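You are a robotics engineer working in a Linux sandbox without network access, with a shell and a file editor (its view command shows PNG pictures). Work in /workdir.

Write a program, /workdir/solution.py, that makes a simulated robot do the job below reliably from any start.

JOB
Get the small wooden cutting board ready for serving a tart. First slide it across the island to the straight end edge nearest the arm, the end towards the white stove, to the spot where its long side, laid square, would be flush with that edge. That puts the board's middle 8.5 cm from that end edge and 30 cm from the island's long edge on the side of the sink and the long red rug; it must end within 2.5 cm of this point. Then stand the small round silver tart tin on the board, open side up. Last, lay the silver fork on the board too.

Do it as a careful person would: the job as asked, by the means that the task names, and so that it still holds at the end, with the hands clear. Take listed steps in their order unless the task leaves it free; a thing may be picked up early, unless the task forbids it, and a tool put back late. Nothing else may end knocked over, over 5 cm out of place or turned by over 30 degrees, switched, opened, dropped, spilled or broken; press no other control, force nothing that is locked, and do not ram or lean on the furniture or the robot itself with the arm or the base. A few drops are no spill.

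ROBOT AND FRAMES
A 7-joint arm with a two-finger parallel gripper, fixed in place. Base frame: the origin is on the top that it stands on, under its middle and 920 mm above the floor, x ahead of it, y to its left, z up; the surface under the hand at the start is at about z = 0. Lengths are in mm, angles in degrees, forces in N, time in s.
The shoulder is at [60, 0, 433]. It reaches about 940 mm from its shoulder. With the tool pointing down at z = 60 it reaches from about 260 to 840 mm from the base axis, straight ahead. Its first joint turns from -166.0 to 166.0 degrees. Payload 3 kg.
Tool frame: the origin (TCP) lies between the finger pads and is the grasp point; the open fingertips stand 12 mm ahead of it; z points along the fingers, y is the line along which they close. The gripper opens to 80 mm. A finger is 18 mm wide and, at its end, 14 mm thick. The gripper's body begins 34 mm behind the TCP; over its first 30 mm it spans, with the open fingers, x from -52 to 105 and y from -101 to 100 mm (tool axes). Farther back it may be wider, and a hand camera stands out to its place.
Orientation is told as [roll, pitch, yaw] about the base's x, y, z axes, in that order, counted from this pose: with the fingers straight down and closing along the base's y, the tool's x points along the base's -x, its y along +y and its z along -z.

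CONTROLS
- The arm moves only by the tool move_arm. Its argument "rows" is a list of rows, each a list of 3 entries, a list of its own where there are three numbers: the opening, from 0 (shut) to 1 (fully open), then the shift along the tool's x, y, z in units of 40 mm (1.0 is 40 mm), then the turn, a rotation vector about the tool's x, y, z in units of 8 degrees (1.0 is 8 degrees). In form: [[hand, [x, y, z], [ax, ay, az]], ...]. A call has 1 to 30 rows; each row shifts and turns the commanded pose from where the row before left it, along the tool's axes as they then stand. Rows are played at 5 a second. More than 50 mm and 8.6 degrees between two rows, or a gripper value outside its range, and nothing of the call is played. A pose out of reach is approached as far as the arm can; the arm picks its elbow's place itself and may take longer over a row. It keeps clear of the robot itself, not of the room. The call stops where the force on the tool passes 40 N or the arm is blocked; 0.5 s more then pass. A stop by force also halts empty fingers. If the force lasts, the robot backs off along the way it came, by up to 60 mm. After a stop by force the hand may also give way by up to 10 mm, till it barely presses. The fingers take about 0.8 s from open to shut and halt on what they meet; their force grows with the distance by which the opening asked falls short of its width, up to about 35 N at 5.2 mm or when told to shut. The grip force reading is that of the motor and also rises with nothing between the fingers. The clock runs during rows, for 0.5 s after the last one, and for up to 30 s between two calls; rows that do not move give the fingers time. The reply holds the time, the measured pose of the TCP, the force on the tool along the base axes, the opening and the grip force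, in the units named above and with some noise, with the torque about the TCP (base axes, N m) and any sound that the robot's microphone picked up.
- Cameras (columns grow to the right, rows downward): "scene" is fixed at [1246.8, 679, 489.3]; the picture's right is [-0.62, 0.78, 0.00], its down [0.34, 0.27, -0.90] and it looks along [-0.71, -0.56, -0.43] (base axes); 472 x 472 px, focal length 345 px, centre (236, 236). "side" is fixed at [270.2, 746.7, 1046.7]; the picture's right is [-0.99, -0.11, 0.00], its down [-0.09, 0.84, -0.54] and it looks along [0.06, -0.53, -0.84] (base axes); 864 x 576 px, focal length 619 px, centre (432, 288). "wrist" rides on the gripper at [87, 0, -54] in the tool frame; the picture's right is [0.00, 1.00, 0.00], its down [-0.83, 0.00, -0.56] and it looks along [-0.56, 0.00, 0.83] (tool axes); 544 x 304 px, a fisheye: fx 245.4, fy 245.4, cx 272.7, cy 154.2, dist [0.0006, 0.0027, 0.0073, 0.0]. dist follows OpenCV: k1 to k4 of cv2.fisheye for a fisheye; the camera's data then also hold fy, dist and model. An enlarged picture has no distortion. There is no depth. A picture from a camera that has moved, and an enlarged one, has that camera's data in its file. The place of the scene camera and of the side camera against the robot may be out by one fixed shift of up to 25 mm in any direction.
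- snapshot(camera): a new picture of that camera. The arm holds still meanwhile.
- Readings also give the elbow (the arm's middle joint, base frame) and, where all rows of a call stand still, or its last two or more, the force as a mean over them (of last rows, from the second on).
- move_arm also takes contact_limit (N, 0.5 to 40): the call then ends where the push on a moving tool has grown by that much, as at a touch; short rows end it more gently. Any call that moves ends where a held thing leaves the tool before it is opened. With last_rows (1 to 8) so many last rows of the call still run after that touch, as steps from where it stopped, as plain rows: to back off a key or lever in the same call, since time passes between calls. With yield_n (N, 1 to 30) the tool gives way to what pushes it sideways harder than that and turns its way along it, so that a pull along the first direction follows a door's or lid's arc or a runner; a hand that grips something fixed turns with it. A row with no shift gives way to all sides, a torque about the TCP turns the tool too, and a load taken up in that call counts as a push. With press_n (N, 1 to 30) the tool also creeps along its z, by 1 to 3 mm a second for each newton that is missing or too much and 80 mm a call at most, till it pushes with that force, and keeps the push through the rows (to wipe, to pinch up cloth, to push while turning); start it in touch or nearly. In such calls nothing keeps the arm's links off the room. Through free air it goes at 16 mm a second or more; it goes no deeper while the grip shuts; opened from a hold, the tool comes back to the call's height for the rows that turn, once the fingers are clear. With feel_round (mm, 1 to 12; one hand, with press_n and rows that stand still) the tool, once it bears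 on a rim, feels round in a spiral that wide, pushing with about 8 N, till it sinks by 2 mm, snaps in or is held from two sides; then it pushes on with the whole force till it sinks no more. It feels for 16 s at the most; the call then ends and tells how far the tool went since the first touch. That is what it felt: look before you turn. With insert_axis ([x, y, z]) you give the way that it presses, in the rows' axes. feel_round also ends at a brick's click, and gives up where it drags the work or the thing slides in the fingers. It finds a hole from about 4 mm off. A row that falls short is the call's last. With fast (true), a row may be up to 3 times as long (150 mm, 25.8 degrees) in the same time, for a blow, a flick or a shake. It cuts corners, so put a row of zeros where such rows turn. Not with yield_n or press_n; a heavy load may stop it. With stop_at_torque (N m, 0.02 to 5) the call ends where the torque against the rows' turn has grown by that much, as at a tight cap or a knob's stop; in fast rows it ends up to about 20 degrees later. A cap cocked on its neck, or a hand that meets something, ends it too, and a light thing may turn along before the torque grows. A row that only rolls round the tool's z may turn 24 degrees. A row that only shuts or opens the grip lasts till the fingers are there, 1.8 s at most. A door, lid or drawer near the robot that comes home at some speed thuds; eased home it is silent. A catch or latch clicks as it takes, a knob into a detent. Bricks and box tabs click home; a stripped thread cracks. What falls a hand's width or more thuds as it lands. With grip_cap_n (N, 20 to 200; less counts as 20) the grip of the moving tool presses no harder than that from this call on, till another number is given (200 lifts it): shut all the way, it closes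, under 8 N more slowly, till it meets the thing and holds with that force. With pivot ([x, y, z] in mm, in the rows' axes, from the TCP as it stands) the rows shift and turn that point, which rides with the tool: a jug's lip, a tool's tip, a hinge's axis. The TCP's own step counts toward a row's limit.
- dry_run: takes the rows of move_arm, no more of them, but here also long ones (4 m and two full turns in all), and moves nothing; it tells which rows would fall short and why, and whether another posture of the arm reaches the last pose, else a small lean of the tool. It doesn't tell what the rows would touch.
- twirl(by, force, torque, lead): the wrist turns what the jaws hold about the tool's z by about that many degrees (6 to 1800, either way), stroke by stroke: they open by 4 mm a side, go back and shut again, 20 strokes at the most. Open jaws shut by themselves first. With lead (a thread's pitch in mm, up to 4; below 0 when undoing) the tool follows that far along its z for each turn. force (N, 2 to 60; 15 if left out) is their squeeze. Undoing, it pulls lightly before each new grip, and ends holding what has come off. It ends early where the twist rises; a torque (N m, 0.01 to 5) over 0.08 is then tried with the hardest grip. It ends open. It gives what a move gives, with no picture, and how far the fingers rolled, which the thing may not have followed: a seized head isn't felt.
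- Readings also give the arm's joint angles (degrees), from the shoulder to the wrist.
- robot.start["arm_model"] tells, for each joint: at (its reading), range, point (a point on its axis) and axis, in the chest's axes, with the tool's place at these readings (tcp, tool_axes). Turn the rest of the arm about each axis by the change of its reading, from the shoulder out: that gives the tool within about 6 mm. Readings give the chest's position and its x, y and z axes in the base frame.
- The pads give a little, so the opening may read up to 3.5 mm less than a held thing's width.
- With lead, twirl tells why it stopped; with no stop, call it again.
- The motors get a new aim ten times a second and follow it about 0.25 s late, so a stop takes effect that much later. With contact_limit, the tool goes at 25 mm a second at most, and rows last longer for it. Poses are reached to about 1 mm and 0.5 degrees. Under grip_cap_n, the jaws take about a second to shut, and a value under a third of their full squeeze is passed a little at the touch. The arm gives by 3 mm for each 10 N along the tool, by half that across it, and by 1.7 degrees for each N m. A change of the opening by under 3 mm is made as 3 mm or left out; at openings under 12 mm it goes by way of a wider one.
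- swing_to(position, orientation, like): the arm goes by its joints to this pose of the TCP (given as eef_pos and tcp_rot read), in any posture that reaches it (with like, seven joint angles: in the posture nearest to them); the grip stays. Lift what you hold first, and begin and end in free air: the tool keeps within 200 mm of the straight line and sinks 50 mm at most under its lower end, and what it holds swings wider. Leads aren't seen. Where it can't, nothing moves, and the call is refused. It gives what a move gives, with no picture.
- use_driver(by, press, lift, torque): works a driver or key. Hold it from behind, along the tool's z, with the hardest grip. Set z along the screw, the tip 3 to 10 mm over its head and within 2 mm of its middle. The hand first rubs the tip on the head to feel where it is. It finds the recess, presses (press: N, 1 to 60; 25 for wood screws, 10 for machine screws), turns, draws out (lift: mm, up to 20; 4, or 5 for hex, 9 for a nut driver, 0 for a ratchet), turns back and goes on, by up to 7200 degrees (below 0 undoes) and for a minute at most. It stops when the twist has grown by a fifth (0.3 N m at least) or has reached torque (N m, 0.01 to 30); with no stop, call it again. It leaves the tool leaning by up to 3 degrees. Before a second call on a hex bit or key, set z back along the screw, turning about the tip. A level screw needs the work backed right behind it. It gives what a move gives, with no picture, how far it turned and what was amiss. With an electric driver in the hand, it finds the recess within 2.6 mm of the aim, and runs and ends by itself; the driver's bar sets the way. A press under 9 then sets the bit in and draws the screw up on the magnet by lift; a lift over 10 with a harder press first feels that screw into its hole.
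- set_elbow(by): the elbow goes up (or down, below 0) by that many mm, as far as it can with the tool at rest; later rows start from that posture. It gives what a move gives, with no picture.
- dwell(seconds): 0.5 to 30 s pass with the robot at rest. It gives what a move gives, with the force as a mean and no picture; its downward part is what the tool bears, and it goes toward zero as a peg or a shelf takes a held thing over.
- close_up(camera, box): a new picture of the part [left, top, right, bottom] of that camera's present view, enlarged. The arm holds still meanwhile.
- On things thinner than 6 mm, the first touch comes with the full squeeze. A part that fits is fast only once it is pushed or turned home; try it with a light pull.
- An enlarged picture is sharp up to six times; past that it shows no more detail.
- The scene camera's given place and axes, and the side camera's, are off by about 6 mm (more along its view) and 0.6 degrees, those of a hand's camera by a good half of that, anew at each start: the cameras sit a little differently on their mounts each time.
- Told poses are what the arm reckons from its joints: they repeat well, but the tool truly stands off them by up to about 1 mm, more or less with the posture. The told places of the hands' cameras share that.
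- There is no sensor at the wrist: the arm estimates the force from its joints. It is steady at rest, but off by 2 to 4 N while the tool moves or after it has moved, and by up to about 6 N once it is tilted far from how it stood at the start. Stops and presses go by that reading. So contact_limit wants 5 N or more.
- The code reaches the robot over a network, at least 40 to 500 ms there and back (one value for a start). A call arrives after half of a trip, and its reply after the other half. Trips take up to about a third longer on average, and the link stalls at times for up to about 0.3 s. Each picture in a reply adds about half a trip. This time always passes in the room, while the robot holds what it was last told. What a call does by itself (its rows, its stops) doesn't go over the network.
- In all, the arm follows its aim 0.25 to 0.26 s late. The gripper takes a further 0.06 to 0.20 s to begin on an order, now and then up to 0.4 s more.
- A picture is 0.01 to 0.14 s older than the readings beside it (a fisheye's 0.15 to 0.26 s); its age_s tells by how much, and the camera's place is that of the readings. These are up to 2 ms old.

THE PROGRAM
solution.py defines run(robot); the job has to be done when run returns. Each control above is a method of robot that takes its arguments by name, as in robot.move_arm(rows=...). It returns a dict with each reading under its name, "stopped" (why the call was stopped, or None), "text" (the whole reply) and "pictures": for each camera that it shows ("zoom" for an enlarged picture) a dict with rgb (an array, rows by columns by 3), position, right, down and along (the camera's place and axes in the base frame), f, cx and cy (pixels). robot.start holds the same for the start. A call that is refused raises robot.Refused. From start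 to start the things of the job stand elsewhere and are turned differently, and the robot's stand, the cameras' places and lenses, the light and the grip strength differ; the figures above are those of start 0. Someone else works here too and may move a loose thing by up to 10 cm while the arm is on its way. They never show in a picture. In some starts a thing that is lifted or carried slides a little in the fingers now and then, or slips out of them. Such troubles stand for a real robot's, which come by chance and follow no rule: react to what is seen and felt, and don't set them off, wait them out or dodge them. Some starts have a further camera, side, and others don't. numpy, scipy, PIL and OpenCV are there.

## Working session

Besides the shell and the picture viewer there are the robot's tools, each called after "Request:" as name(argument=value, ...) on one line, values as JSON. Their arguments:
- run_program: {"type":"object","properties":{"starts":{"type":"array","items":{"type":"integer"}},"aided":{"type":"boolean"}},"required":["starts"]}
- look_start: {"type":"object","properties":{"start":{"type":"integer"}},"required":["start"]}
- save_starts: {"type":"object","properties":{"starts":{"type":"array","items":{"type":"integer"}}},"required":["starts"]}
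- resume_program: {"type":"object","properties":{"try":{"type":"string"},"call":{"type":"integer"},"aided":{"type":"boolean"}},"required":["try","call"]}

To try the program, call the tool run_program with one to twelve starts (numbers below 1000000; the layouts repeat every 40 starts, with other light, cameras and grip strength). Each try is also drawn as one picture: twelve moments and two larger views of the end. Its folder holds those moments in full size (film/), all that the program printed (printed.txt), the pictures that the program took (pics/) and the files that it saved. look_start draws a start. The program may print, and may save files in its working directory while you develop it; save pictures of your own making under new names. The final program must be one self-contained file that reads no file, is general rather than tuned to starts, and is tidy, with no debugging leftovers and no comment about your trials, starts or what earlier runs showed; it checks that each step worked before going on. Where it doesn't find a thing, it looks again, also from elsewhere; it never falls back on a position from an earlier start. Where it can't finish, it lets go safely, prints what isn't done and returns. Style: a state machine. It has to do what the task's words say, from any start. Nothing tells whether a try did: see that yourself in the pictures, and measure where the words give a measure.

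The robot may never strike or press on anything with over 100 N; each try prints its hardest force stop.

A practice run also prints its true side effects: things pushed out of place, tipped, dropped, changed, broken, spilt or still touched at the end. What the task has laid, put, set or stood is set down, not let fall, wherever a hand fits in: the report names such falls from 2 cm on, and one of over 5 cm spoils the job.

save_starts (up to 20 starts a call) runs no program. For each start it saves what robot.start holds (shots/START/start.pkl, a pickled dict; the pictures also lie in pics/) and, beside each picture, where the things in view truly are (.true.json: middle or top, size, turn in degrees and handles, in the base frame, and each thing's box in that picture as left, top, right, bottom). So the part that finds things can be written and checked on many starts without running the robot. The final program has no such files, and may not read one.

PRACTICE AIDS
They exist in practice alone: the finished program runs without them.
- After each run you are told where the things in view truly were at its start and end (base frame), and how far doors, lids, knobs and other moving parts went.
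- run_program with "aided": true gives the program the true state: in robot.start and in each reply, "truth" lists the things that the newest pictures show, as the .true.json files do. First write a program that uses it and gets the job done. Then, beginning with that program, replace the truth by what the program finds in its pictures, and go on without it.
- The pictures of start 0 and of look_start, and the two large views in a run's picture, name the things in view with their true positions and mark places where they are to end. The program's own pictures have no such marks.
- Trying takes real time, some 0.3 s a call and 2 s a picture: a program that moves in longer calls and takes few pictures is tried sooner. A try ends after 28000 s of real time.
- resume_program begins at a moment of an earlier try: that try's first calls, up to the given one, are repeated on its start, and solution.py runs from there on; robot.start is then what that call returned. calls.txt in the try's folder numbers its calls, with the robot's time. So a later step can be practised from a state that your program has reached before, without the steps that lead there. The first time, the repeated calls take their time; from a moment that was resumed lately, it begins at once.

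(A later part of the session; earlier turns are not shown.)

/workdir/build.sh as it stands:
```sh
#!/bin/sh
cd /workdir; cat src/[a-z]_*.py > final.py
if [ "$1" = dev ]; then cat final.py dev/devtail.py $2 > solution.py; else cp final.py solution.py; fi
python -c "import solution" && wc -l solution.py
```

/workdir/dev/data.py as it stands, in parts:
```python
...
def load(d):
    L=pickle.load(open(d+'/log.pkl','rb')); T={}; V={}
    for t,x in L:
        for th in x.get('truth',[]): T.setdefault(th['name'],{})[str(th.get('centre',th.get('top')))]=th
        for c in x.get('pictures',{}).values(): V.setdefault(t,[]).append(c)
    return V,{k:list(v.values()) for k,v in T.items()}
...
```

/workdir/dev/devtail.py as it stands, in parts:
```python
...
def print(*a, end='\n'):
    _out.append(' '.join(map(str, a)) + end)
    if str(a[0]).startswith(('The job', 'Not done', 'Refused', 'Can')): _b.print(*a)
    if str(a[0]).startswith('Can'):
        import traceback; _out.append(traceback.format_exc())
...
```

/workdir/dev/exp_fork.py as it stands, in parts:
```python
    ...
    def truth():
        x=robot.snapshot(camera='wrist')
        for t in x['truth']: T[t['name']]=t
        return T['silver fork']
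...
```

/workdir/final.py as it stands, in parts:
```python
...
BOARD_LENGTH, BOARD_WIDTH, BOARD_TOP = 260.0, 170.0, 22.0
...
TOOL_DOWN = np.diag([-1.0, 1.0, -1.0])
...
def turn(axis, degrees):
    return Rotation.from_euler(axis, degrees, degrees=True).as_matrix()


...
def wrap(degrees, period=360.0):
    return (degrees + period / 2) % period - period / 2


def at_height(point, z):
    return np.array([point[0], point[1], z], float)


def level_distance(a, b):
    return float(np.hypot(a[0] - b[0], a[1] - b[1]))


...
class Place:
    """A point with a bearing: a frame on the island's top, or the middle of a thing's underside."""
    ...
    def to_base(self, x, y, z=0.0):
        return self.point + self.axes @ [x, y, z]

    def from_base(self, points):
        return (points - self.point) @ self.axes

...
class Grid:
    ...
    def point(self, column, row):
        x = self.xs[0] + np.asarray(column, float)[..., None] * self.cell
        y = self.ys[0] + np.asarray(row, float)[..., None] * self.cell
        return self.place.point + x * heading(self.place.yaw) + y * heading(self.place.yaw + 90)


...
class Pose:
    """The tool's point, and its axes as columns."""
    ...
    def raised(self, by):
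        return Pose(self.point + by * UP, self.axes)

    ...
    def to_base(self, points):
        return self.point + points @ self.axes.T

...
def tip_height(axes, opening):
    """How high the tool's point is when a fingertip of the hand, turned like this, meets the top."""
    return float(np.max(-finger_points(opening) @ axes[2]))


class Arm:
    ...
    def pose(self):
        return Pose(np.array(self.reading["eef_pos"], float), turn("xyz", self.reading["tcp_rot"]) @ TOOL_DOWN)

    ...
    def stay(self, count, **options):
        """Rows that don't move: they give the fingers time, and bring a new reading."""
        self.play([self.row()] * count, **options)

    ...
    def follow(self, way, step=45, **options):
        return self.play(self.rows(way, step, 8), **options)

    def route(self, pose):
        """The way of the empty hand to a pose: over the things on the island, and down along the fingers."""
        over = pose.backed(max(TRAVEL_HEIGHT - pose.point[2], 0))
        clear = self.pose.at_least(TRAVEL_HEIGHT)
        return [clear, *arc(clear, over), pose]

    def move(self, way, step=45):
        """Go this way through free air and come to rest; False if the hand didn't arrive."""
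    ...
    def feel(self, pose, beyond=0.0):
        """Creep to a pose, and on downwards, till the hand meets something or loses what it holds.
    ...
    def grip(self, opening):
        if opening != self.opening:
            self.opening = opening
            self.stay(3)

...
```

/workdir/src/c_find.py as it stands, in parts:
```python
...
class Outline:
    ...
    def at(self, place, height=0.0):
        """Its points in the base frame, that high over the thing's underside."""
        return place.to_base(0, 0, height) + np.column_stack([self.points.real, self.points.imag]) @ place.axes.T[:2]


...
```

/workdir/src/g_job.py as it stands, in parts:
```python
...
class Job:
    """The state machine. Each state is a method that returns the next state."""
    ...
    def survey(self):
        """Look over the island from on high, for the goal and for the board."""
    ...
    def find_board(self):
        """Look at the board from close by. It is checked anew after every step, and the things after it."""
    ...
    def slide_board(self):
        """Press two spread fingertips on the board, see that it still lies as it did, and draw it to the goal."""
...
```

```bash
cd /workdir; cat src/d_island.py src/e_arm.py src/f_things.py
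```

```text
# ---------------------------------------------------------------------------- the island

def drop_off(views, grid, direction):
    """At each cell, how sharply the wood's colour ends on going that way (1 is +x, 1j is +y)."""
    fall, seen = blend(views, grid, lambda flat: -(slope(yellowness(flat), 1.2) * np.conj(direction)).real)
    return fall * seen


def fit_edge(along, across, fall, degree):
    """A polynomial through the steepest fall of each line of `fall`, and the share that lies on it."""
    strong = fall.max(axis=1) > 0.3 * np.percentile(fall.max(axis=1), 75)
    along, found = along[strong], across[fall.argmax(axis=1)][strong]
    if len(along) < 20:
        return None, 0.0
    picks = np.random.default_rng(0)
    trials = [np.polyfit(along[i], found[i], degree)
              for i in (picks.choice(len(along), degree + 1, replace=False) for _ in range(200))]
    near = max((np.abs(np.polyval(trial, along) - found) < 3 for trial in trials), key=np.sum)
    return np.polyfit(along[near], found[near], degree), near.sum() / len(fall)


def guess_goal(views):
    """A first goal from afar. Its x axis runs along the end edge, away from the sink's side,
    and its y axis points over the end edge, which lies across the wood's grain."""
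    foot = at_height(SHOULDER, 0)
    grain, seen = blend(views, Grid(Place(foot), 700, 700, 3.0),
                        lambda flat: np.exp(2j * np.angle(slope(flat[..., 0], 1.0))) * (yellowness(flat) > 45))
    across_grain = np.degrees(np.angle(np.sum(grain * seen))) / 2
    ends = []
    for yaw in (across_grain, across_grain + 180):
        grid = Grid(Place(foot + 750 * heading(yaw + 90), yaw), 350, 400, 4.0)
        profile = blur(drop_off(views, grid, 1j), 1.5).mean(axis=1)
        ends.append(Place(grid.place.to_base(0, grid.ys[profile.argmax()]), yaw, profile.max()))
    end = max(ends, key=lambda place: place.score)
    grid = Grid(Place(end.to_base(-500, -GOAL_FROM_END), end.yaw), 400, 40, 4.0)
    profile = blur(drop_off(views, grid, -1), 1.5).mean(axis=0)
    if min(end.score, profile.max()) < 1.5:
        return None
    return Place(grid.place.to_base(grid.xs[profile.argmax()] + GOAL_FROM_SIDE, 0), end.yaw)


def measure_goal(views, goal):
    """The goal from a fit of the straight end edge and the bowed long edge; None if they don't show."""
    grid = Grid(Place(goal.to_base(50, GOAL_FROM_END), goal.yaw), 300, 45, 1.5)
    line, share = fit_edge(grid.xs, grid.ys, drop_off(views, grid, 1j).T, 1)
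    if share < 0.3:
        return None
    end = Place(grid.place.to_base(0, line[1]), goal.yaw + np.degrees(np.arctan(line[0])))
    grid = Grid(Place(end.to_base(-50 - GOAL_FROM_SIDE, -GOAL_FROM_END), end.yaw), 60, 75, 1.5)
    line, share = fit_edge(grid.ys, grid.xs, drop_off(views, grid, -1), 1)
    if share < 0.4:
        return None
    return Place(grid.place.to_base(line[1] + GOAL_FROM_SIDE, 0), end.yaw)


def on_island(goal, points, margin=0.0):
    x, y, _ = np.moveaxis(goal.from_base(points), -1, 0)
    return (y < GOAL_FROM_END - margin) & (x > margin - GOAL_FROM_SIDE)


def on_board(board, points, margin=0.0):
    x, y, _ = np.moveaxis(np.abs(board.from_base(points)), -1, 0)
    return (x < BOARD_LENGTH / 2 - margin) & (y < BOARD_WIDTH / 2 - margin)


class Heights:
    """A map of how high things stand on the island, for keeping the hand and its load clear of them."""

    def __init__(self, goal, least_wood):
        self.goal, self.least_wood = goal, least_wood
        self.grid = Grid(Place(goal.to_base(290, -280), goal.yaw), 720, 420, 2.0)
        self.map = np.zeros(self.grid.points.shape[:2], np.float32)

    def update(self, views):
        """What breaks the run of the grain over some width is a tall thing; what just isn't wood is a flat one."""
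        across, seen = blend(views, self.grid, lambda flat: np.abs(slope(np.log(flat.mean(axis=-1) + 20), 1.0).imag))
        wood, _ = blend(views, self.grid, wood_share)
        seen = seen & (np.max([view.sharpness(self.grid) for view in views], axis=0) > 0.3)
        inside = seen & on_island(self.goal, self.grid.points, 20)
        breaks = inside & (blur(np.asarray(across, np.float32), 2.5) > 0.028)
        tall = cv2.dilate(cv2.erode(breaks.astype(np.uint8), disc(5)), disc(10)) > 0
        self.map[seen] = np.where(tall, CLUTTER_HEIGHT, FLAT_HEIGHT * (inside & (wood < self.least_wood)))[seen]

    def marked(self, outline, place, height, margin=0.0):
        """A copy of the map that has this height within the outline, and for a margin round it."""
        corners = np.round(np.column_stack(self.grid.cells(outline.at(place)))).astype(np.int32)
        mask = cv2.fillPoly(np.zeros(self.map.shape, np.uint8), [corners], 1)
        mask = cv2.dilate(mask, disc(round(margin / self.grid.cell)))
        marked = copy(self)
        marked.map = np.where(mask, np.float32(height), self.map)
        return marked

    def under(self, points):
        return map_coordinates(self.map, self.grid.cells(points)[::-1], order=0)

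    def overlap(self, points):
        """A cost for how far the points would dip into things."""
        return float(np.maximum(self.under(points) - points[:, 2], 0).sum()) / 5

    def barest_way(self, start, end, radius):
        """Two points between start and end that lead a thing of this radius over bare top, inside the edge."""
        def cost(corners):
            path = np.array([start, *corners, end])
            spots = np.linspace(path[:-1], path[1:], 20)
            clutter = spread.under(spots.reshape(-1, 3)).reshape(20, -1).mean(axis=0)
            return np.linalg.norm(np.diff(path, axis=0), axis=1) @ (1 + clutter / 3)

        spread = copy(self)
        spread.map = blur(self.map, 0.4 * radius / self.grid.cell)
        first, last = self.goal.from_base(start)[0], self.goal.from_base(end)[0]
        choices = [[self.goal.to_base(first + share * (last - first), y)
                    for share in shares for y in range(-60, -341, -40)] for shares in ((0.2, 0.3), (0.45, 0.6))]
        return min(product(*choices), key=cost)


# ---------------------------------------------------------------------------- the arm

@dataclass
class Pose:
    """The tool's point, and its axes as columns."""
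    point: np.ndarray
    axes: np.ndarray

    def raised(self, by):
        return Pose(self.point + by * UP, self.axes)

    def at_least(self, height):
        return self.raised(max(height - self.point[2], 0))

    def backed(self, by):
        return Pose(self.point - by * self.axes[:, 2], self.axes)

    def at(self, place):
        """This pose, given in a thing's own frame, for the thing lying at that place."""
        return Pose(place.to_base(*self.point), place.axes @ self.axes)

    def to_base(self, points):
        return self.point + points @ self.axes.T

    def resembles(self, other):
        return level_distance(self.point, other.point) < 15 and np.trace(self.axes.T @ other.axes) > 2.85

    def azimuth(self):
        return bearing(self.point - SHOULDER)

    def attitude(self):
        """As seen from the shoulder: the tool's lean (two parts of a rotation vector) and its twist."""
        local = turn("z", -self.azimuth()) @ self.axes @ TOOL_DOWN
        _, _, sine, cosine = Rotation.from_matrix(local).as_quat()
        twist = wrap(2 * np.degrees(np.arctan2(sine, cosine)) - TWIST_MIDDLE) + TWIST_MIDDLE
        lean = Rotation.from_matrix(local @ turn("z", -twist)).as_rotvec(degrees=True)
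        return np.array([lean[0], lean[1], twist])

    def strain(self):
        """0 where the arm is at ease, rising towards the limits of its reach and its twist."""
        z = self.axes[:, 2]
        to_shoulder = SHOULDER - self.point + WRIST_BEHIND * z
        along = to_shoulder @ z
        stretch = np.hypot(along, np.linalg.norm(to_shoulder - along * z) - WRIST_ASIDE)
        twist = abs(self.attitude()[2] - TWIST_MIDDLE)
        return (max(stretch - EASY_STRETCH, 0) / 4) ** 2 + (max(twist - EASY_TWIST, 0) / 4) ** 2


def camera_pose(camera, azimuth, lean):
    """The pose that has the camera at that point, facing that way, the tool leaning out by `lean`."""
    axes = turn("z", azimuth) @ turn("y", -lean) @ TOOL_DOWN
    return Pose(camera - axes @ CAMERA_IN_TOOL, axes)


def viewpoint(target, height, swing=0.0):
    """A pose in reach from which the camera looks steeply down on the target, past the fingers."""
    azimuth = bearing(target - SHOULDER) + swing
    spot = target - 0.3 * height * heading(azimuth)
    for radius in np.arange(max(level_distance(spot, SHOULDER), NEAREST_CAMERA), 0, -10):
        camera = around_shoulder(radius, bearing(spot - SHOULDER), height)
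        tilt = np.degrees(np.arctan2((target - camera) @ heading(azimuth), height))
        pose = camera_pose(camera, azimuth, tilt - CLEAR_SIGHT)
        if pose.strain() < 1:
            break
    return pose


def arc(start, end):
    """Poses from one to another, round the shoulder, turning evenly and never through the wrist's stop."""
    first, last = (np.array([level_distance(pose.point, SHOULDER), pose.azimuth(), pose.point[2], *pose.attitude()])
                   for pose in (start, end))
    swing = abs(last[1] - first[1]) + abs(last[5] - first[5])
    way = []
    for radius, azimuth, z, roll, pitch, twist in np.linspace(first, last, 2 + int(swing / 24))[1:]:
        axes = turn("z", azimuth) @ leaning(roll, pitch) @ turn("z", twist) @ TOOL_DOWN
        way.append(Pose(around_shoulder(radius, azimuth, z), axes))
    return way


def swivel(start, point, twist):
    """Poses on a straight line to a point that add this twist about the vertical, so that a load stays level."""
    return [Pose(spot, turn("z", bearing(spot - SHOULDER) - start.azimuth() + part) @ start.axes)
            for spot, part in zip(np.linspace(start.point, point, 4)[1:], np.linspace(0, twist, 4)[1:])]


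def finger_points(opening):
    return np.array([(x, side * (opening / 2 + y), z) for side in (-1, 1) for x in (-9, 9)
                     for y, z in ((0, FINGERTIP), (14, FINGERTIP), (26, -20))])


def hand_points(opening):
    """Points on the underside of the fingers and, with some room to spare, of the hand and its camera."""
    body = product((-20, 0, 20), range(-100, 101, 10), [-30])
    back = product([-52], range(-40, 41, 20), [-42])
    camera = product((90, 105), (-22, 0, 22), [-36])
    return np.vstack([finger_points(opening), [*body, *back, *camera]])


def tip_height(axes, opening):
    """How high the tool's point is when a fingertip of the hand, turned like this, meets the top."""
    return float(np.max(-finger_points(opening) @ axes[2]))


class Arm:
    """The robot's controls in terms of poses and views."""

    def __init__(self, robot):
        self.robot, self.reading = robot, robot.start
        self.opening = FULL_OPENING
        self.mount = np.zeros(6)

    @property
    def pose(self):
        return Pose(np.array(self.reading["eef_pos"], float), turn("xyz", self.reading["tcp_rot"]) @ TOOL_DOWN)

    @property
    def gap(self):
        return self.reading["finger_gap"]

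    def row(self, shift=np.zeros(3), rotation=np.zeros(3)):
        return [self.opening / FULL_OPENING, (shift / 40).tolist(), (rotation / 8).tolist()]

    def rows(self, way, step, spin):
        rows, pose = [], self.pose
        for target in way:
            shift = target.point - pose.point
            rotation = Rotation.from_matrix(pose.axes.T @ target.axes).as_rotvec(degrees=True)
            count = 1 + int(max(np.linalg.norm(shift) / step, np.linalg.norm(rotation) / spin))
            for i in range(count):
                axes = pose.axes @ Rotation.from_rotvec(rotation * i / count, degrees=True).as_matrix()
                rows.append(self.row(shift @ axes / count, rotation / count))
            pose = target
        return rows

    def play(self, rows, **options):
        """Play rows, in as many calls as they need; False if a call was stopped."""
        for first in range(0, len(rows), 30):
            self.reading = self.robot.move_arm(rows=rows[first:first + 30], **options)
            if self.reading["stopped"]:
                return False
        return True

    def stay(self, count, **options):
        """Rows that don't move: they give the fingers time, and bring a new reading."""
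        self.play([self.row()] * count, **options)

    def can_follow(self, way):
        rows = self.rows(way, np.inf, np.inf)
        return "every row is in reach" in self.robot.dry_run(rows=rows[:30])["text"]

    def follow(self, way, step=45, **options):
        return self.play(self.rows(way, step, 8), **options)

    def route(self, pose):
        """The way of the empty hand to a pose: over the things on the island, and down along the fingers."""
        over = pose.backed(max(TRAVEL_HEIGHT - pose.point[2], 0))
        clear = self.pose.at_least(TRAVEL_HEIGHT)
        return [clear, *arc(clear, over), pose]

    def move(self, way, step=45):
        """Go this way through free air and come to rest; False if the hand didn't arrive."""
        for rest in (way, way[-1:]):
            if not self.play(self.rows(rest, step, 8) + [self.row()] * 2):
                return False
            miss = np.linalg.norm(self.pose.point - way[-1].point)
            if miss < 2 or miss > 40:
                break
        return miss < 5

    def right_elbow(self):
        """If the elbow has wandered to one side, bring it back over the arm, with the tool where it is."""
        joints = self.reading["joint angles"]
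        if abs(joints[2]) > EASY_SWIVEL:
            like = [self.pose.azimuth(), joints[1] * np.cos(np.radians(joints[2])), 0, joints[3], 0, *joints[5:]]
            with suppress(self.robot.Refused):
                self.reading = self.robot.swing_to(position=self.reading["eef_pos"],
                                                   orientation=self.reading["tcp_rot"], like=like)

    def feel(self, pose, beyond=0.0):
        """Creep to a pose, and on downwards, till the hand meets something or loses what it holds.
        Returns its height over the pose then."""
        for _ in range(4):
            before = self.pose.point
            arrived = self.follow([pose.raised(-beyond)], step=2.5, contact_limit=TOUCH_FORCE)
            height = self.pose.point[2] - pose.point[2]
            if arrived or abs(height) < 2 or np.linalg.norm(self.pose.point - before) < 2 or self.gap < SHUT_GAP:
                break
        return height

    def grip(self, opening):
        if opening != self.opening:
            self.opening = opening
            self.stay(3)

    def view(self, reply, name):
        return View(reply["pictures"][name], self.pose.point, self.pose.axes, self.gap, self.mount)

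    def snap(self):
        return self.view(self.robot.snapshot(camera="wrist"), "wrist")

    def look(self, pose):
        self.opening = FULL_OPENING
        self.move(self.route(pose))
        self.right_elbow()
        return self.snap()

    def zoom(self, view, point, radius):
        """An enlarged picture of what lies round a point in the present view."""
        centre = np.array(view.pixels(point))
        half = view.picture["f"] * radius / np.linalg.norm(view.rays(point))
        size = np.array(view.picture["rgb"].shape[1::-1])
        low, high = np.clip(centre - half, 0, size - 40), np.clip(centre + half, 40, size)
        return self.view(self.robot.close_up(camera="wrist", box=[int(n) for n in (*low, *high)]), "zoom")


# ---------------------------------------------------------------------------- the things

@dataclass
class Grip:
    """A way to take a thing, as poses in the thing's own frame."""
    take: Pose      # as the jaws close
    hold: Pose      # with the thing level, once the jaws have lined it up with themselves
    cost: float


@dataclass(eq=False)
class Thing:
    """A thing to be put on the board: how to know it, how to take it and where it may go."""
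    step: str
    outline: Outline
    detail: Outline         # tells it from things of like outline
    least_scores: tuple     # of the outline and of the detail, in a close look
    radius: float           # of the patch that shows it whole
    height: float
    lift: float             # how high it is carried over the island
    opening: float
    held_gaps: tuple        # the least and the greatest gap of the jaws with it between them
    taken_at_top: bool      # whether the fingertips go right down to the top it lies on
    grips: list
    spots: list             # (x, y, yaw, cost) on the board


def tin_grips(opening):
    """Pinches of the sloping wall, one finger inside and one outside, best with the hand along the slope."""
    def pinch(side, roll, flip, pitch):
        axes = turn("x", -roll) @ turn("z", flip) @ turn("y", pitch) @ TOOL_DOWN
        height = max(TIN_HEIGHT - 2, tip_height(axes, opening) + 1.5)
        return Pose(np.array([0, TIN_RIM - 3, height]), axes).at(Place(np.zeros(3), side))

    return [Grip(pinch(side, roll, flip, pitch), pinch(side, 24, flip, pitch), (22 - roll) / 3 + (pitch / 10) ** 2)
            for side, roll, flip, pitch in product(range(0, 360, 10), (22, 12, 0), (0, 180), range(-30, 31, 10))]


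def fork_grips(opening):
    """Grips across the handle, best square to it, upright and near the fork's balance."""
    def across(along, yaw, pitch):
        axes = turn("z", yaw) @ turn("y", pitch) @ TOOL_DOWN
        return Pose(np.array([along, 0, tip_height(axes, opening)]), axes)

    return [Grip(across(along, flip + skew, pitch), across(along, flip, pitch),
                 ((along + 15) / 10) ** 2 + (skew / 6) ** 2 + (pitch / 10) ** 2)
            for along, flip, skew, pitch
            in product((-40, -15, 10), (0, 180), range(-30, 31, 15), range(-30, 31, 5))]


TART_TIN = Thing(
    step="stand the tart tin on the board", outline=TIN, detail=TIN_INSIDE, least_scores=(0.45, 0.4),
    radius=70, height=TIN_HEIGHT, lift=48,
    opening=26, held_gaps=(SHUT_GAP, 8), taken_at_top=False, grips=tin_grips(26),
    spots=[(x, y, yaw, (x + 45) / 45 + (18 - y) / 6) for x, y, yaw in product((-45, 45), (18, -18), range(0, 360, 15))])
SILVER_FORK = Thing(
    step="lay the fork on the board", outline=FORK, detail=FORK_TINES, least_scores=(0.3, 0.25),
    radius=115, height=FLAT_HEIGHT, lift=54,
    opening=34, held_gaps=(3, 17), taken_at_top=True, grips=fork_grips(34),
    spots=[(x, y, yaw, abs(x) / 10 + abs(y + 52) / 15) for x, y, yaw
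           in product((-15, 0, 15), (-62, -52, 52, 62), (0, 180))])
THINGS = TART_TIN, SILVER_FORK
```

```bash
cd /workdir; cat src/g_job.py
```

```text
# ---------------------------------------------------------------------------- the job

class State(Enum):
    SURVEY = auto()
    FIND_BOARD = auto()
    SLIDE_BOARD = auto()
    FIND_THING = auto()
    PICK_UP = auto()
    CARRY = auto()
    SET_DOWN = auto()
    GIVE_UP = auto()
    END = auto()


MOST_VISITS = {State.SURVEY: 5, State.FIND_BOARD: 50, State.SLIDE_BOARD: 14, State.FIND_THING: 90,
               State.PICK_UP: 32, State.CARRY: 32, State.SET_DOWN: 16, State.GIVE_UP: 3}
BOARD_STEP = "slide the board to the end edge"


class Job:
    """The state machine. Each state is a method that returns the next state."""

    def __init__(self, robot):
        self.robot, self.arm = robot, Arm(robot)
        self.visits = Counter()
        self.goal = self.heights = None
        self.board = self.board_view = None
        self.board_done = False
        self.thing = THINGS[0]      # the thing in turn; None once all are on the board
        self.places = {}            # where each thing was last seen or let go
        self.grip = self.destination = None
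        self.failed_takes = []
        self.doubted = []           # places at which a last look missed what it expected

    def run(self):
        state = State.SURVEY
        while state is not State.END:
            self.visits[state] += 1
            if self.visits[state] > MOST_VISITS[state]:
                state = State.END if state is State.GIVE_UP else State.GIVE_UP
                continue
            try:
                state = getattr(self, state.name.lower())()
            except self.robot.Refused as refusal:
                print("Refused:", refusal)
                state = State.CARRY if self.holding() and state is not State.GIVE_UP else state
            except Exception as error:
                print("Can't go on:", repr(error))
                state = State.GIVE_UP
        print("Not done: " + "; ".join(self.steps_left()) + "." if self.steps_left() else "The job is done.")

    def steps_left(self):
        if not self.board_done:
            return [BOARD_STEP] + [thing.step for thing in THINGS]
        return [thing.step for thing in THINGS[THINGS.index(self.thing):]] if self.thing else []

    # ---- states

    def survey(self):
        """Look over the island from on high, for the goal and for the board."""
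        arm = self.arm
        arm.move([arm.pose.at_least(300)])
        azimuths = range(-50, 71, 40) if self.visits[State.SURVEY] % 2 else range(-70, 91, 32)
        views = [arm.look(camera_pose(around_shoulder(340, azimuth, 480), azimuth, -16)) for azimuth in azimuths]
        if self.goal is None:
            calibrate(views, arm.mount)
            guess = guess_goal(views)
            if guess is None:
                return State.SURVEY
            views += [arm.look(viewpoint(guess.to_base(x, 0), 390)) for x in (50, -130)]
            calibrate(views, arm.mount)
            self.goal = measure_goal(views[-2:], guess)
            if self.goal is None:
                return State.SURVEY
            island = Place(self.goal.to_base(100, -150), self.goal.yaw)
            self.heights = Heights(self.goal, least_wood=0.6 * woodiness(views, island, 350, 200))
        self.heights.update(views)
        board = self.board_in(views, self.goal.to_base(250, -280), 650, least=0.35)
        if board is None:
            return State.SURVEY
        self.note_board(board)
        return State.FIND_BOARD

    def find_board(self):
        """Look at the board from close by. It is checked anew after every step, and the things after it."""
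        self.board_done, self.thing = False, THINGS[0]
        for swing in SWINGS:
            self.board_view = self.look(viewpoint(self.board.point, 380, swing))
            board = self.board_in([self.board_view], self.board.point, 260)
            if board:
                break
        else:
            return State.SURVEY
        moved = level_distance(board.point, self.board.point)
        self.note_board(board)
        if moved > 60:
            return State.FIND_BOARD
        exacting = not self.visits[State.PICK_UP] and self.visits[State.SLIDE_BOARD] < 5
        self.board_done = level_distance(board.point, self.goal.point) < (10 if exacting else GOAL_TOLERANCE - 9)
        return State.FIND_THING if self.board_done else State.SLIDE_BOARD

    def slide_board(self):
        """Press two spread fingertips on the board, see that it still lies as it did, and draw it to the goal."""
        arm, heights = self.arm, self.known_heights()
        hand, options = hand_points(FULL_OPENING), []
        for x, y, yaw in product((0, -30, 30, -60, 60), (-25, 0, 25, 45), (90, 60, 120)):
            start = Pose(np.array([x, y, BOARD_TOP + FINGERTIP]), turn("z", yaw) @ TOOL_DOWN)
            # The fingers end behind the goal, so that no board under them can be drawn off the edge.
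            end = Pose(start.point - [0, y + 25, 0], start.axes).at(self.goal)
            start = start.at(self.board)
            cramped = max(400 - level_distance(start.point, SHOULDER), 0) / 15
            cost = (abs(x) + y + abs(yaw - 90)) / 40 + cramped + start.strain() + end.strain()
            options.append((cost + heights.overlap(start.to_base(hand)), (start, end)))
        stroke = self.choose(options, lambda stroke: [*arm.route(stroke[0]), stroke[1]])
        if stroke is None:
            return State.FIND_BOARD
        start, end = stroke
        landed = arm.move(arm.route(start.backed(HOVER))) and abs(arm.feel(start, beyond=8)) < 5
        if landed and self.go_on(same_grain(self.board_view, arm.snap(), self.board), self.board):
            arm.stay(3, press_n=SLIDE_FORCE)
            arm.follow([Pose(at_height(end.point, arm.pose.point[2]), end.axes)], step=15, press_n=SLIDE_FORCE)
            self.note_board(Place(self.board.point + at_height(arm.pose.point - start.point, 0), self.goal.yaw))
        arm.move([arm.pose.raised(50)])
        return State.FIND_BOARD

    def find_thing(self):
        """Find the thing in turn: pass on to the next if it is on the board, or else have it picked up."""
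        thing = self.thing
        place = next(filter(None, (self.examine(thing, *guess) for guess in self.guesses(thing))), None)
        if place is None:
            return State.GIVE_UP
        self.places[thing] = place
        if not (place.board_high() and on_board(self.board, thing.outline.at(place), -5).all()):
            return State.PICK_UP
        self.thing = next(iter(THINGS[THINGS.index(thing) + 1:]), None)
        return State.FIND_THING if self.thing else State.END

    def pick_up(self):
        """Choose a grip clear of the neighbours, see from just above that the thing is still there, and take it."""
        arm, thing, place = self.arm, self.thing, self.places[self.thing]
        heights, hand, options = self.known_heights(without=thing), hand_points(thing.opening), []
        failed = self.failed_near(place.point)
        lifted = Place(at_height(place.point, thing.lift), place.yaw)
        for grip in thing.grips:
            take = grip.take.at(place)
            cost = grip.cost + take.strain() + grip.hold.at(lifted).strain() + abs(take.attitude()[2]) / 90
            cost += 8 * sum(take.resembles(other) for other in failed) + heights.overlap(take.to_base(hand))
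            options.append((cost, grip))
        grip = self.choose(options, lambda grip: [*arm.route(grip.take.at(place)), grip.hold.at(lifted)])
        arm.opening = thing.opening
        if grip is None or not arm.move(arm.route(grip.take.at(place).backed(HOVER))):
            return State.FIND_THING
        if not self.go_on(self.still_there(thing, place), place):
            return State.FIND_THING
        self.grip, self.places[thing], take = grip, place.upright(), grip.take.at(place)
        if arm.feel(take, beyond=8 * thing.taken_at_top) < 3.5 + 3 * len(failed):
            arm.grip(0)
        if self.holding():
            return State.CARRY
        self.failed_takes.append(take)
        self.let_go()
        return State.FIND_THING

    def carry(self):
        """Carry the thing to a free spot over the board."""
        arm, thing, hold = self.arm, self.thing, self.grip.hold
        heights, hand, options = self.known_heights(without=thing), hand_points(thing.opening), []
        via = heights.barest_way(arm.pose.point, self.board.point, thing.radius)
        for x, y, yaw, cost in thing.spots:
            place = Place(self.board.to_base(x, y, BOARD_TOP), self.board.yaw + yaw)
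            pose = hold.at(place)
            cost += sum(step.strain() for step in self.carry_way(via, place))
            cost += abs(pose.attitude()[2] - arm.pose.attitude()[2]) / 60
            options.append((cost + heights.overlap(np.vstack([pose.to_base(hand), thing.outline.at(place)])), place))
        self.destination = self.choose(options, lambda place: [*self.carry_way(via, place), hold.at(place)])
        arrived = self.destination and arm.move(self.carry_way(via, self.destination), step=25)
        if not self.holding():
            return self.lose_hold()
        return State.SET_DOWN if arrived else State.CARRY

    def set_down(self):
        """Lower the thing till it bears, and let go. If the board has been moved, put the thing back first."""
        arm = self.arm
        if not self.go_on(same_grain(self.board_view, arm.snap(), self.board), self.board):
            self.destination = self.places[self.thing]
            via = self.heights.barest_way(arm.pose.point, self.destination.point, self.thing.radius)
            arm.move(self.carry_way(via, self.destination), step=25)
        arm.stay(1)
        if not self.holding():
            return self.lose_hold()
        arm.feel(self.grip.hold.at(self.destination), beyond=BOARD_TOP + 8)
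        self.places[self.thing] = self.destination
        self.let_go()
        return State.FIND_BOARD

    def give_up(self):
        """Set down whatever is held, and draw the hand clear."""
        arm = self.arm
        if self.holding():
            arm.feel(Pose(at_height(arm.pose.point, 0), arm.pose.axes))
            self.let_go()
        arm.move([arm.pose.at_least(TRAVEL_HEIGHT)])
        return State.END

    # ---- looking

    def look(self, pose):
        view = self.arm.look(pose)
        self.heights.update([view])
        return view

    def board_in(self, views, point, reach, least=0.5):
        """The board within reach of a point: its outline with wood inside. Its yaw is the one nearer the goal's."""
        matcher = Matcher(BOARD, views, Place(at_height(point, 0), self.goal.yaw), reach, min(reach, 420), 2.5)
        for place in matcher.search(4, lambda points: on_island(self.goal, points)):
            if place.score > least and woodiness(views, place, 110, 65) > self.heights.least_wood:
                return replace(place, yaw=self.goal.yaw + wrap(place.yaw - self.goal.yaw, 180))
        return None

    def likely_places(self, outline, views, point, reach, cell):
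        """The best fits of an outline, on the island's top and on the board, the best first."""
        def allowed(points):
            return on_island(self.goal, points) & (on_board(self.board, points) == bool(level))

        places = []
        for level in (0.0, BOARD_TOP):
            area = Place(at_height(point, level), self.goal.yaw)
            places += Matcher(outline, views, area, reach, min(reach, 420), cell).search(4, allowed)
        return sorted((place for place in places if place.score > 0.32), key=lambda place: -place.score)[:3]

    def guesses(self, thing):
        """Where to look for a thing, and from which side: first where it was, then where new sweeps suggest."""
        if thing in self.places:
            point = self.places[thing].point
            yield point, SWINGS[len(self.failed_near(point)) % len(SWINGS)]
        for radius, swing in zip((590, 460, 640), SWINGS):
            views = [self.arm.look(camera_pose(around_shoulder(radius, azimuth, 420), azimuth, -10))
                     for azimuth in self.goal.yaw + np.array([95, 70, 50, 30, 10])]
            self.heights.update(views)
            found = {other: self.likely_places(other.outline, views, self.goal.to_base(290, -280), 680, 2.5)
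                     for other in THINGS if other is thing or other not in self.places}
            self.places.update({other: places[0] for other, places in found.items() if places and other is not thing})
            for place in found[thing]:
                yield place.point, swing
            if thing in self.places:
                yield self.places[thing].point, swing or 20

    def examine(self, thing, point, swing):
        """The thing's place, if a close look shows it near that point, its detail too.
        Metal may mirror the colour of wood, so a second search goes by its edges more than by its colour."""
        view = self.look(viewpoint(point, 280, swing))
        for outline in (thing.outline, replace(thing.outline, tone=tint, tone_share=0.3)):
            for place in self.likely_places(outline, [view], point, 210, 1.5):
                zoom = self.arm.zoom(view, place.point, thing.radius)
                outer = Matcher(outline, [zoom], place, thing.radius, thing.radius, 1.0)
                inner = Matcher(thing.detail, [zoom], place, thing.radius, thing.radius, 0.6)
                place = outer.refine(place)
                if thing is TART_TIN:
                    place = find_lean(outer, inner, place)
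                detail = inner.refine(place)
                agreed = level_distance(detail.point, place.point) < 9
                if agreed and np.greater((place.score, detail.score), thing.least_scores).all():
                    return place
        return None

    def still_there(self, thing, place):
        """Whether the hand, from where it is, sees the thing's outline at that place."""
        seen = Matcher(thing.outline, [self.arm.snap()], place, thing.radius, thing.radius, 1.2).refine(place)
        return seen.score > 0.3 and level_distance(seen.point, place.point) < 10

    # ---- judging and planning

    def go_on(self, as_expected, place):
        """Whether to go on after a last look. A place that was doubted, and then found again, is trusted."""
        if as_expected or any(level_distance(other.point, place.point) < 4 for other in self.doubted):
            return True
        self.doubted.append(place)
        return False

    def failed_near(self, point):
        return [take for take in self.failed_takes if level_distance(take.point, point) < 60]

    def note_board(self, board):
        """Take note of the board's new place; what lies on it has gone along."""
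        for thing, place in self.places.items():
            if place.board_high():
                self.places[thing] = Place(board.to_base(*self.board.from_base(place.point)),
                                           place.yaw + board.yaw - self.board.yaw)
        self.board = board

    def holding(self):
        least, most = self.thing.held_gaps
        return self.arm.opening == 0 and least < self.arm.gap < most

    def known_heights(self, without=None):
        """The map, with the board and the things of the job at their known heights."""
        heights = self.heights.marked(BOARD, self.board, 0, 28)
        for thing, place in self.places.items():
            heights = heights.marked(thing.outline, place, 0, 28)
        heights = heights.marked(BOARD, self.board, BOARD_TOP)
        for thing, place in self.places.items():
            if thing is not without:
                heights = heights.marked(thing.outline, place, place.point[2] + thing.height, 8)
        return heights

    def choose(self, options, way_for):
        """Of (cost, option) pairs, the cheapest option whose way the arm can follow."""
        cheapest = sorted(options, key=lambda pair: pair[0])[:25]
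        return next((option for _, option in cheapest if self.arm.can_follow(way_for(option))), None)

    def carry_way(self, via, place):
        """A low way by two points to just over a place, so that a thing that slips falls only a little."""
        hold, start = self.grip.hold, self.arm.pose
        height = hold.point[2] + self.thing.lift
        if start.point[2] < height - 10:
            start = hold.at(self.places[self.thing])
        start, end = (Pose(at_height(pose.point, height), pose.axes) for pose in (start, hold.at(place)))
        way = [start, *swivel(start, at_height(via[0], height), 0)]
        return [*way, *swivel(way[-1], at_height(via[1], height), end.attitude()[2] - start.attitude()[2]), end]

    # ---- letting go

    def let_go(self):
        """Open just enough to free the thing, and draw back along the fingers."""
        self.arm.grip(self.thing.opening - 4)
        self.arm.move([self.arm.pose.backed(50)], step=20)

    def lose_hold(self):
        """The thing has slipped out: it is to be looked for under the hand."""
        self.places[self.thing] = Place(at_height(self.arm.pose.point, 0))
        self.let_go()
        return State.FIND_BOARD


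def run(robot):
    Job(robot).run()
```

```bash
cd /workdir; cat > dev/an26.py <<'E'
import pickle,glob,sys,numpy as np,collections
R=collections.defaultdict(list)
for d in sorted(glob.glob(f'runs/{sys.argv[1]}_*')):
    try: r=pickle.load(open(d+'/strokes.pkl','rb'))
    except Exception as e: print(d,e); continue
    for x in r: R[x[0]].append((d,)+tuple(x[1:]))
for w,l in sorted(R.items()):
    print(w,len(l),'feel',sum(x[1][0] is not None for x in l),'press',sum(x[1][1] is not None for x in l),'stroke',sum(x[1][2] is not None for x in l),
      'ratio(no stop) %.2f min %.2f'%(np.mean([x[2]/x[3] for x in l if not any(x[1])]),np.min([x[2]/x[3] for x in l if not any(x[1])])),'Fz %.1f'%np.mean([x[4] for x in l]))
    print('   ',[ (x[0][-2:],[h for h in x[1]]) for x in l if any(x[1])])
E
python dev/an26.py 026
```

```text
A 64 feel 2 press 2 stroke 4 ratio(no stop) 0.86 min 0.75 Fz 10.6
    [('35', [None, 'row 1 40', None]), ('35', [None, 'row 3 64', None]), ('35', [None, None, 'row 2 40']), ('38', [None, None, 'row 2 40']), ('64', [None, None, 'row 2 40']), ('64', ['row 2 40', None, None]), ('70', [None, None, 'row 2 42']), ('70', ['row 2 40', None, None])]
B 64 feel 0 press 0 stroke 10 ratio(no stop) 0.85 min 0.61 Fz 10.5
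    [('35', [None, None, 'row 6 40']), ('35', [None, None, 'row 2 42']), ('35', [None, None, 'row 6 40']), ('35', [None, None, 'row 6 60']), ('38', [None, None, 'row 7 40']), ('64', [None, None, 'row 3 42']), ('64', [None, None, 'row 2 43']), ('70', [None, None, 'row 2 40']), ('70', [None, None, 'row 6 40']), ('70', [None, None, 'row 2 40'])]
C 64 feel 2 press 0 stroke 13 ratio(no stop) 0.82 min 0.65 Fz 7.1
    [('35', [None, None, 'row 7 42']), ('35', [None, None, 'row 7 56']), ('38', [None, None, 'row 7 40']), ('38', [None, None, 'row 7 40']), ('38', ['row 6 40', None, None]), ('38', [None, None, 'row 7 40']), ('38', ['row 6 40', None, 'row 6 42']), ('64', [None, None, 'row 5 40']), ('64', [None, None, 'row 4 40']), ('64', [None, None, 'row 7 40']), ('64', [None, None, 'row 1 40']), ('70', [None, None, 'row 3 40']), ('70', [None, None, 'row 7 40']), ('70', [None, None, 'row 3 40'])]
D 64 feel 13 press 8 stroke 11 ratio(no stop) 0.59 min 0.21 Fz 8.7
    [('35', [None, 'row 3 42', 'row 2 49']), ('35', ['row 5 41', None, None]), ('35', [None, None, 'row 2 67']), ('35', [None, None, 'row 2 64']), ('35', ['row 5 40', None, None]), ('35', [None, None, 'row 2 40']), ('35', [None, None, 'row 2 40']), ('38', [None, None, 'row 2 40']), ('38', ['row 5 40', 'row 1 40', 'row 2 40']), ('38', [None, 'row 3 40', None]), ('38', ['row 5 40', None, None]), ('38', [None, None, 'row 2 40']), ('38', ['row 5 40', None, None]), ('38', ['row 4 40', None, None]), ('64', [None, 'row 3 40', None]), ('64', [None, None, 'row 3 40']), ('64', ['row 5 40', None, None]), ('64', [None, 'row 2 47', None]), ('64', ['row 5 40', None, 'row 2 55']), ('64', ['row 5 40', 'row 3 44', None]), ('70', ['row 5 40', None, None]), ('70', ['row 5 40', None, None]), ('70', [None, 'row 2 40', None]), ('70', [None, 'row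 2 40', None]), ('70', ['row 5 40', None, None]), ('70', ['row 5 40', None, None]), ('70', [None, None, 'row 2 40'])]
```

```bash
cd /workdir; cat > dev/strokes2.py <<'E'

# ---- dev: many short strokes in several ways, counting force stops
def _go(job):
    job.survey(); job.find_board(); job.slide_board(); job.find_board()
    arm, log = job.arm, job.robot; rng = np.random.default_rng(2); res = []
    def hit():
        s = arm.reading['stopped']; return s.split(' N ')[0].split('stopped in ')[-1].replace(': the force on the tool passed its limit at', '') if s and 'passed its limit' in s else None
    for n in range(80):
        way = 'AEFGH'[n % 5]
        t = log.truth['bread board']; b = Place(at_height(t['centre'], 0), job.goal.yaw + wrap(t['yaw'] - job.goal.yaw, 180))
        axes = turn('z', 0 if way == 'H' else 90) @ TOOL_DOWN
        rel = Pose(np.array([0, -10, BOARD_TOP + tip_height(axes, 80)]), axes); start = rel.at(b)
        to = job.goal.to_base(rng.uniform(-8, 8), -45 if job.goal.from_base(b.point)[1] > -28 else -10)
        end = rel.at(Place(to, job.goal.yaw + rng.uniform(-3, 3)))
        arm.move([arm.pose.raised(7)])
        arm.grip(20 if way == 'F' else 80); arm.move(arm.route(start.raised(7)) if n == 0 else [start.raised(7)])
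        arm.feel(start, beyond=8); hits = [hit()]; p0 = arm.pose
        end = Pose(at_height(end.point, p0.point[2]), end.axes)
        F = {'E': 6, 'G': 22}.get(way, 12)
        arm.stay(3, press_n=F); hits.append(hit())
        arm.follow([Pose(at_height(end.point, arm.pose.point[2]), end.axes)], step=15, press_n=F); hits.append(hit())
        F = arm.reading['wrist_force']; arm.stay(1)
        t2 = log.truth['bread board']
        res.append((way, hits, level_distance(t2['centre'], t['centre']), level_distance(end.point, p0.point), F[2]))
    arm.move([arm.pose.raised(50)]); _pk.dump(res, open('strokes.pkl', 'wb'))
Job.run = _go
E
./build.sh dev dev/strokes2.py
```

```text
1293 solution.py
```

Request:
run_program(starts=[38,35,64,70], aided=true)

```text
start 38: the program ran to its end; ended at 900 s after 615 calls; force stops 19, the hardest at 40 N; side effects: none; picture: runs/027_start38/film.png
truly, at the start (base frame, mm): bread board middle [317.0, 157.0, 11.0], turned -90.0 degrees; island end top [290.0, -110.0, 0.0], turned -90.0 degrees; tart tin middle [652.0, -579.0, 12.0], turned 6.0 degrees; silver fork middle [360.0, -540.0, 5.0], turned -94.0 degrees; dish cloth middle [402.0, -112.0, 1.0], its own corners [[278.0, -1.0, 1.0], [289.0, -228.0, 1.0], [518.0, -218.0, 1.0], [507.0, 8.0, 1.0]], 100% lying open; wooden spoon middle [470.0, -330.0, 4.0], turned -5.0 degrees; walnut middle [554.0, -412.0, 13.0], turned -97.0 degrees; walnut middle [284.0, -403.0, 13.0], turned -103.0 degrees; walnut middle [644.0, -432.0, 13.0], turned -91.0 degrees
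truly, at the end (base frame, mm): bread board middle [667.0, 168.0, 11.0], turned -90.0 degrees; island end top [290.0, -110.0, 0.0], turned -90.0 degrees; tart tin middle [652.0, -579.0, 12.0], turned 6.0 degrees; silver fork middle [360.0, -540.0, 5.0], turned -94.0 degrees; dish cloth middle [402.0, -112.0, 1.0], its own corners [[278.0, -1.0, 1.0], [289.0, -228.0, 1.0], [518.0, -218.0, 1.0], [507.0, 8.0, 1.0]], 100% lying open; top island drawer middle [350.0, 274.0, -174.0], slid to 0.0 (shut 0.0, open 390.0)
truly, parts that move: top island drawer slides from 0 (shut) to 390 (open) mm: 0 at the start, 0 to 0 on the way, 0 at the end; second island drawer slides from 0 (shut) to 390 (open) mm: 0 at the start, 0 to 0 on the way, 0 at the end

start 35: the program ran to its end; ended at 1015 s after 611 calls; force stops 18, the hardest at 70 N; side effects: none; picture: runs/027_start35/film.png
truly, at the start (base frame, mm): bread board middle [363.0, 308.0, 11.0], turned -90.0 degrees; island end top [190.0, -210.0, 0.0], turned -90.0 degrees; tart tin middle [573.0, -684.0, 12.0], turned -137.0 degrees; silver fork middle [260.0, -640.0, 5.0], turned -94.0 degrees; dish cloth middle [302.0, -212.0, 1.0], its own corners [[178.0, -101.0, 1.0], [189.0, -328.0, 1.0], [418.0, -318.0, 1.0], [407.0, -92.0, 1.0]], 100% lying open; wooden spoon middle [370.0, -430.0, 4.0], turned -5.0 degrees
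truly, at the end (base frame, mm): bread board middle [546.0, 68.0, 11.0], turned -90.0 degrees; island end top [190.0, -210.0, 0.0], turned -90.0 degrees; tart tin middle [573.0, -684.0, 12.0], turned -137.0 degrees; silver fork middle [260.0, -640.0, 5.0], turned -94.0 degrees; dish cloth middle [302.0, -212.0, 1.0], its own corners [[178.0, -101.0, 1.0], [189.0, -328.0, 1.0], [418.0, -318.0, 1.0], [407.0, -92.0, 1.0]], 100% lying open
truly, parts that move: second island drawer slides from 0 (shut) to 390 (open) mm: 0 at the start, 0 to 0 on the way, 0 at the end

start 64: the program ran to its end; ended at 940 s after 616 calls; force stops 15, the hardest at 60 N; side effects: none; picture: runs/027_start64/film.png
truly, at the start (base frame, mm): bread board middle [156.0, 574.0, 11.0], turned -45.0 degrees; island end top [212.0, 57.0, 0.0], turned -45.0 degrees; tart tin middle [848.0, 15.0, 12.0], turned 110.0 degrees; silver fork middle [607.0, -217.0, 5.0], turned 144.0 degrees; wooden spoon middle [495.0, 28.0, 4.0], turned 40.0 degrees; walnut middle [612.0, 30.0, 13.0], turned -52.0 degrees; dish cloth middle [293.0, 135.0, 1.0], its own corners [[127.0, 125.0, 1.0], [295.0, -27.0, 1.0], [450.0, 142.0, 1.0], [282.0, 294.0, 1.0]], 100% lying open; walnut middle [690.0, 80.0, 13.0], turned -46.0 degrees
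truly, at the end (base frame, mm): bread board middle [281.0, 521.0, 11.0], turned -45.0 degrees; island end top [212.0, 57.0, 0.0], turned -45.0 degrees; tart tin middle [848.0, 15.0, 12.0], turned 110.0 degrees; silver fork middle [607.0, -217.0, 5.0], turned 144.0 degrees; dish cloth middle [293.0, 135.0, 1.0], its own corners [[127.0, 125.0, 1.0], [295.0, -27.0, 1.0], [450.0, 142.0, 1.0], [282.0, 294.0, 1.0]], 100% lying open

start 70: the program ran to its end; ended at 860 s after 615 calls; force stops 24, the hardest at 47 N; side effects: none; picture: runs/027_start70/film.png
truly, at the start (base frame, mm): bread board middle [182.0, 390.0, 11.0], turned -45.0 degrees; island end top [389.0, 92.0, 0.0], turned -45.0 degrees; tart tin middle [835.0, -36.0, 12.0], turned 117.0 degrees; silver fork middle [887.0, -135.0, 5.0], turned 42.0 degrees; dish cloth middle [469.0, 170.0, 1.0], its own corners [[304.0, 161.0, 1.0], [472.0, 8.0, 1.0], [627.0, 177.0, 1.0], [459.0, 330.0, 1.0]], 100% lying open; wooden spoon middle [672.0, 64.0, 4.0], turned 40.0 degrees; walnut middle [591.0, -119.0, 13.0], turned -58.0 degrees; walnut middle [789.0, 65.0, 13.0], turned -52.0 degrees; walnut middle [867.0, 115.0, 13.0], turned -46.0 degrees
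truly, at the end (base frame, mm): bread board middle [445.0, 543.0, 11.0], turned -45.0 degrees; island end top [389.0, 92.0, 0.0], turned -45.0 degrees; tart tin middle [835.0, -36.0, 12.0], turned 117.0 degrees; silver fork middle [887.0, -135.0, 5.0], turned 42.0 degrees; dish cloth middle [469.0, 170.0, 1.0], its own corners [[304.0, 161.0, 1.0], [472.0, 8.0, 1.0], [627.0, 177.0, 1.0], [459.0, 330.0, 1.0]], 100% lying open
truly, parts that move: soap dispenser pump slides from 0 (shut) to 13 (open) mm: -0 at the start, -0 to -0 on the way, -0 at the end; second island drawer slides from 0 (shut) to 390 (open) mm: 0 at the start, 0 to 0 on the way, 0 at the end
```

```bash
cd /workdir; python dev/an26.py 027
```

```text
A 64 feel 1 press 3 stroke 5 ratio(no stop) 0.88 min 0.76 Fz 11.0
    [('35', [None, None, 'row 2 40']), ('35', ['row 5 40', None, None]), ('35', [None, None, 'row 2 40']), ('35', [None, None, 'row 2 70']), ('38', [None, 'row 3 40', None]), ('38', [None, 'row 3 40', None]), ('38', [None, None, 'row 2 40']), ('64', [None, 'row 3 43', None]), ('70', [None, None, 'row 2 40'])]
E 64 feel 2 press 3 stroke 3 ratio(no stop) 0.82 min 0.58 Fz 6.0
    [('38', ['row 6 40', None, None]), ('38', [None, 'row 2 40', None]), ('38', [None, 'row 3 40', None]), ('64', [None, None, 'row 2 52']), ('64', [None, 'row 2 40', None]), ('64', [None, None, 'row 2 40']), ('70', [None, None, 'row 2 40']), ('70', ['row 5 40', None, None])]
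F 64 feel 3 press 5 stroke 1 ratio(no stop) 0.90 min 0.76 Fz 11.7
    [('35', [None, None, 'row 2 40']), ('35', [None, 'row 3 40', None]), ('35', ['row 5 40', None, None]), ('38', ['row 5 40', None, None]), ('38', [None, 'row 3 40', None]), ('64', [None, 'row 3 60', None]), ('70', [None, 'row 3 45', None]), ('70', ['row 6 40', 'row 2 47', None])]
G 64 feel 2 press 8 stroke 7 ratio(no stop) 0.90 min 0.77 Fz 19.0
    [('35', [None, None, 'row 2 40']), ('35', [None, 'row 3 40', None]), ('35', [None, 'row 2 40', None]), ('35', [None, None, 'row 2 40']), ('35', ['row 5 40', None, None]), ('38', ['row 6 40', None, None]), ('38', [None, 'row 2 40', None]), ('38', [None, None, 'row 2 40']), ('38', [None, 'row 3 40', None]), ('38', [None, 'row 2 40', None]), ('38', [None, None, 'row 2 40']), ('64', [None, None, 'row 2 40']), ('64', [None, 'row 2 40', None]), ('70', [None, 'row 3 40', None]), ('70', [None, 'row 2 40', None]), ('70', [None, None, 'row 2 40']), ('70', [None, None, 'row 2 40'])]
H 64 feel 0 press 3 stroke 10 ratio(no stop) 0.83 min 0.58 Fz 10.2
    [('35', [None, None, 'row 2 43']), ('38', [None, None, 'row 2 40']), ('38', [None, None, 'row 2 40']), ('38', [None, None, 'row 2 40']), ('38', [None, None, 'row 2 40']), ('64', [None, None, 'row 2 40']), ('64', [None, None, 'row 2 40']), ('64', [None, None, 'row 2 40']), ('70', [None, 'row 2 40', None]), ('70', [None, 'row 3 40', None]), ('70', [None, None, 'row 2 42']), ('70', [None, None, 'row 2 40']), ('70', [None, 'row 2 40', None])]
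```

```bash
cd /workdir; ./build.sh dev; cat dev/summ.py; cat dev/check020.py
```

```text
1267 solution.py
import sys,glob,re,collections
for d in sorted(glob.glob('/workdir/runs/%s_*'%sys.argv[1]),key=lambda s:int(s.split('start')[1])):
    try: t=open(d+'/dev.txt').read()
    except: print(d,'no dev.txt'); continue
    c=collections.Counter(re.findall(r'^([A-Z_]+) #',t,re.M))
    f=lambda p:[float(x) for x in re.findall(p,t)]
    print(d.split('/')[-1],' '.join('%s%d'%(k[:2]+k.split('_')[-1][0].lower(),v) for k,v in c.items()),'| slips',t.count('held thing left'),'veto',t.count('NOT AS'),'none',len(re.findall(r'(examine|board_in|choose) None',t)),'dry',t.count('dry:'),'movefail',t.count('MOVE FAILED')-t.count('held thing left'),'otherstops',len([l for l in t.split('\n') if 'stopped:' in l and 'held thing' not in l]),
      '| maxcost',max(f(r'choose cost (\S+)') or [0]),'maxerr',max(f(r'ERR ([\d.]+) /') or [0]),'minscore',[min(f(n+r' s([\d.]+)') or [0]) for n in ('board','tin','fork')],*re.findall(r'ERR (\[.*\])',t)[:1],t.strip().split('\n')[-2][:40],t.strip().split('\n')[-1])
import numpy as np
D={ # board, yaw, top, topyaw, tin, fork, forkyaw
20:((361,539),-44,(283,57),-45,(344,579,34),(334,490,27),-45),
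21:((400,636),-48,(318,163),-45,(390,686,34),(365,598,27),133),
22:((434,607),-45,(354,127),-45,(416,653,34),(388,565,27),-45),
23:((360,608),-41,(283,127),-45,(395,604,34),(334,557,27),-41),
24:((298,540),-45,(212,57),-45,(298,565,34),(253,494,27),-46),
25:((396,570),-45,(318,92),-45,(375,610,34),(359,532,27),134),
26:((432,610),-44,(354,127),-45,(410,658,34),(399,570,27),136),
27:((362,609),-44,(283,127),-45,(341,651,34),(315,567,27),-43),
28:((467,570),-44,(389,92),-45,(500,580,34),(422,528,27),-46),
29:((584,172),-91,(190,-110),-90,(599,217,34),(533,159,27),-91)}
def R(a):
    a=np.radians(a);return np.array([[np.cos(a),-np.sin(a)],[np.sin(a),np.cos(a)]])
for s,(b,y,t,ty,tin,f,fy) in D.items():
    g=np.array(t)+R(ty)@[-280.7,393.9]
    print(s,'board miss %.1f'%np.linalg.norm(g-b),'askew',y-ty,'tin in board',np.round(R(y).T@(np.array(tin[:2])-b)),'fork',np.round(R(y).T@(np.array(f[:2])-b)),(fy-y+90)%180-90)
```

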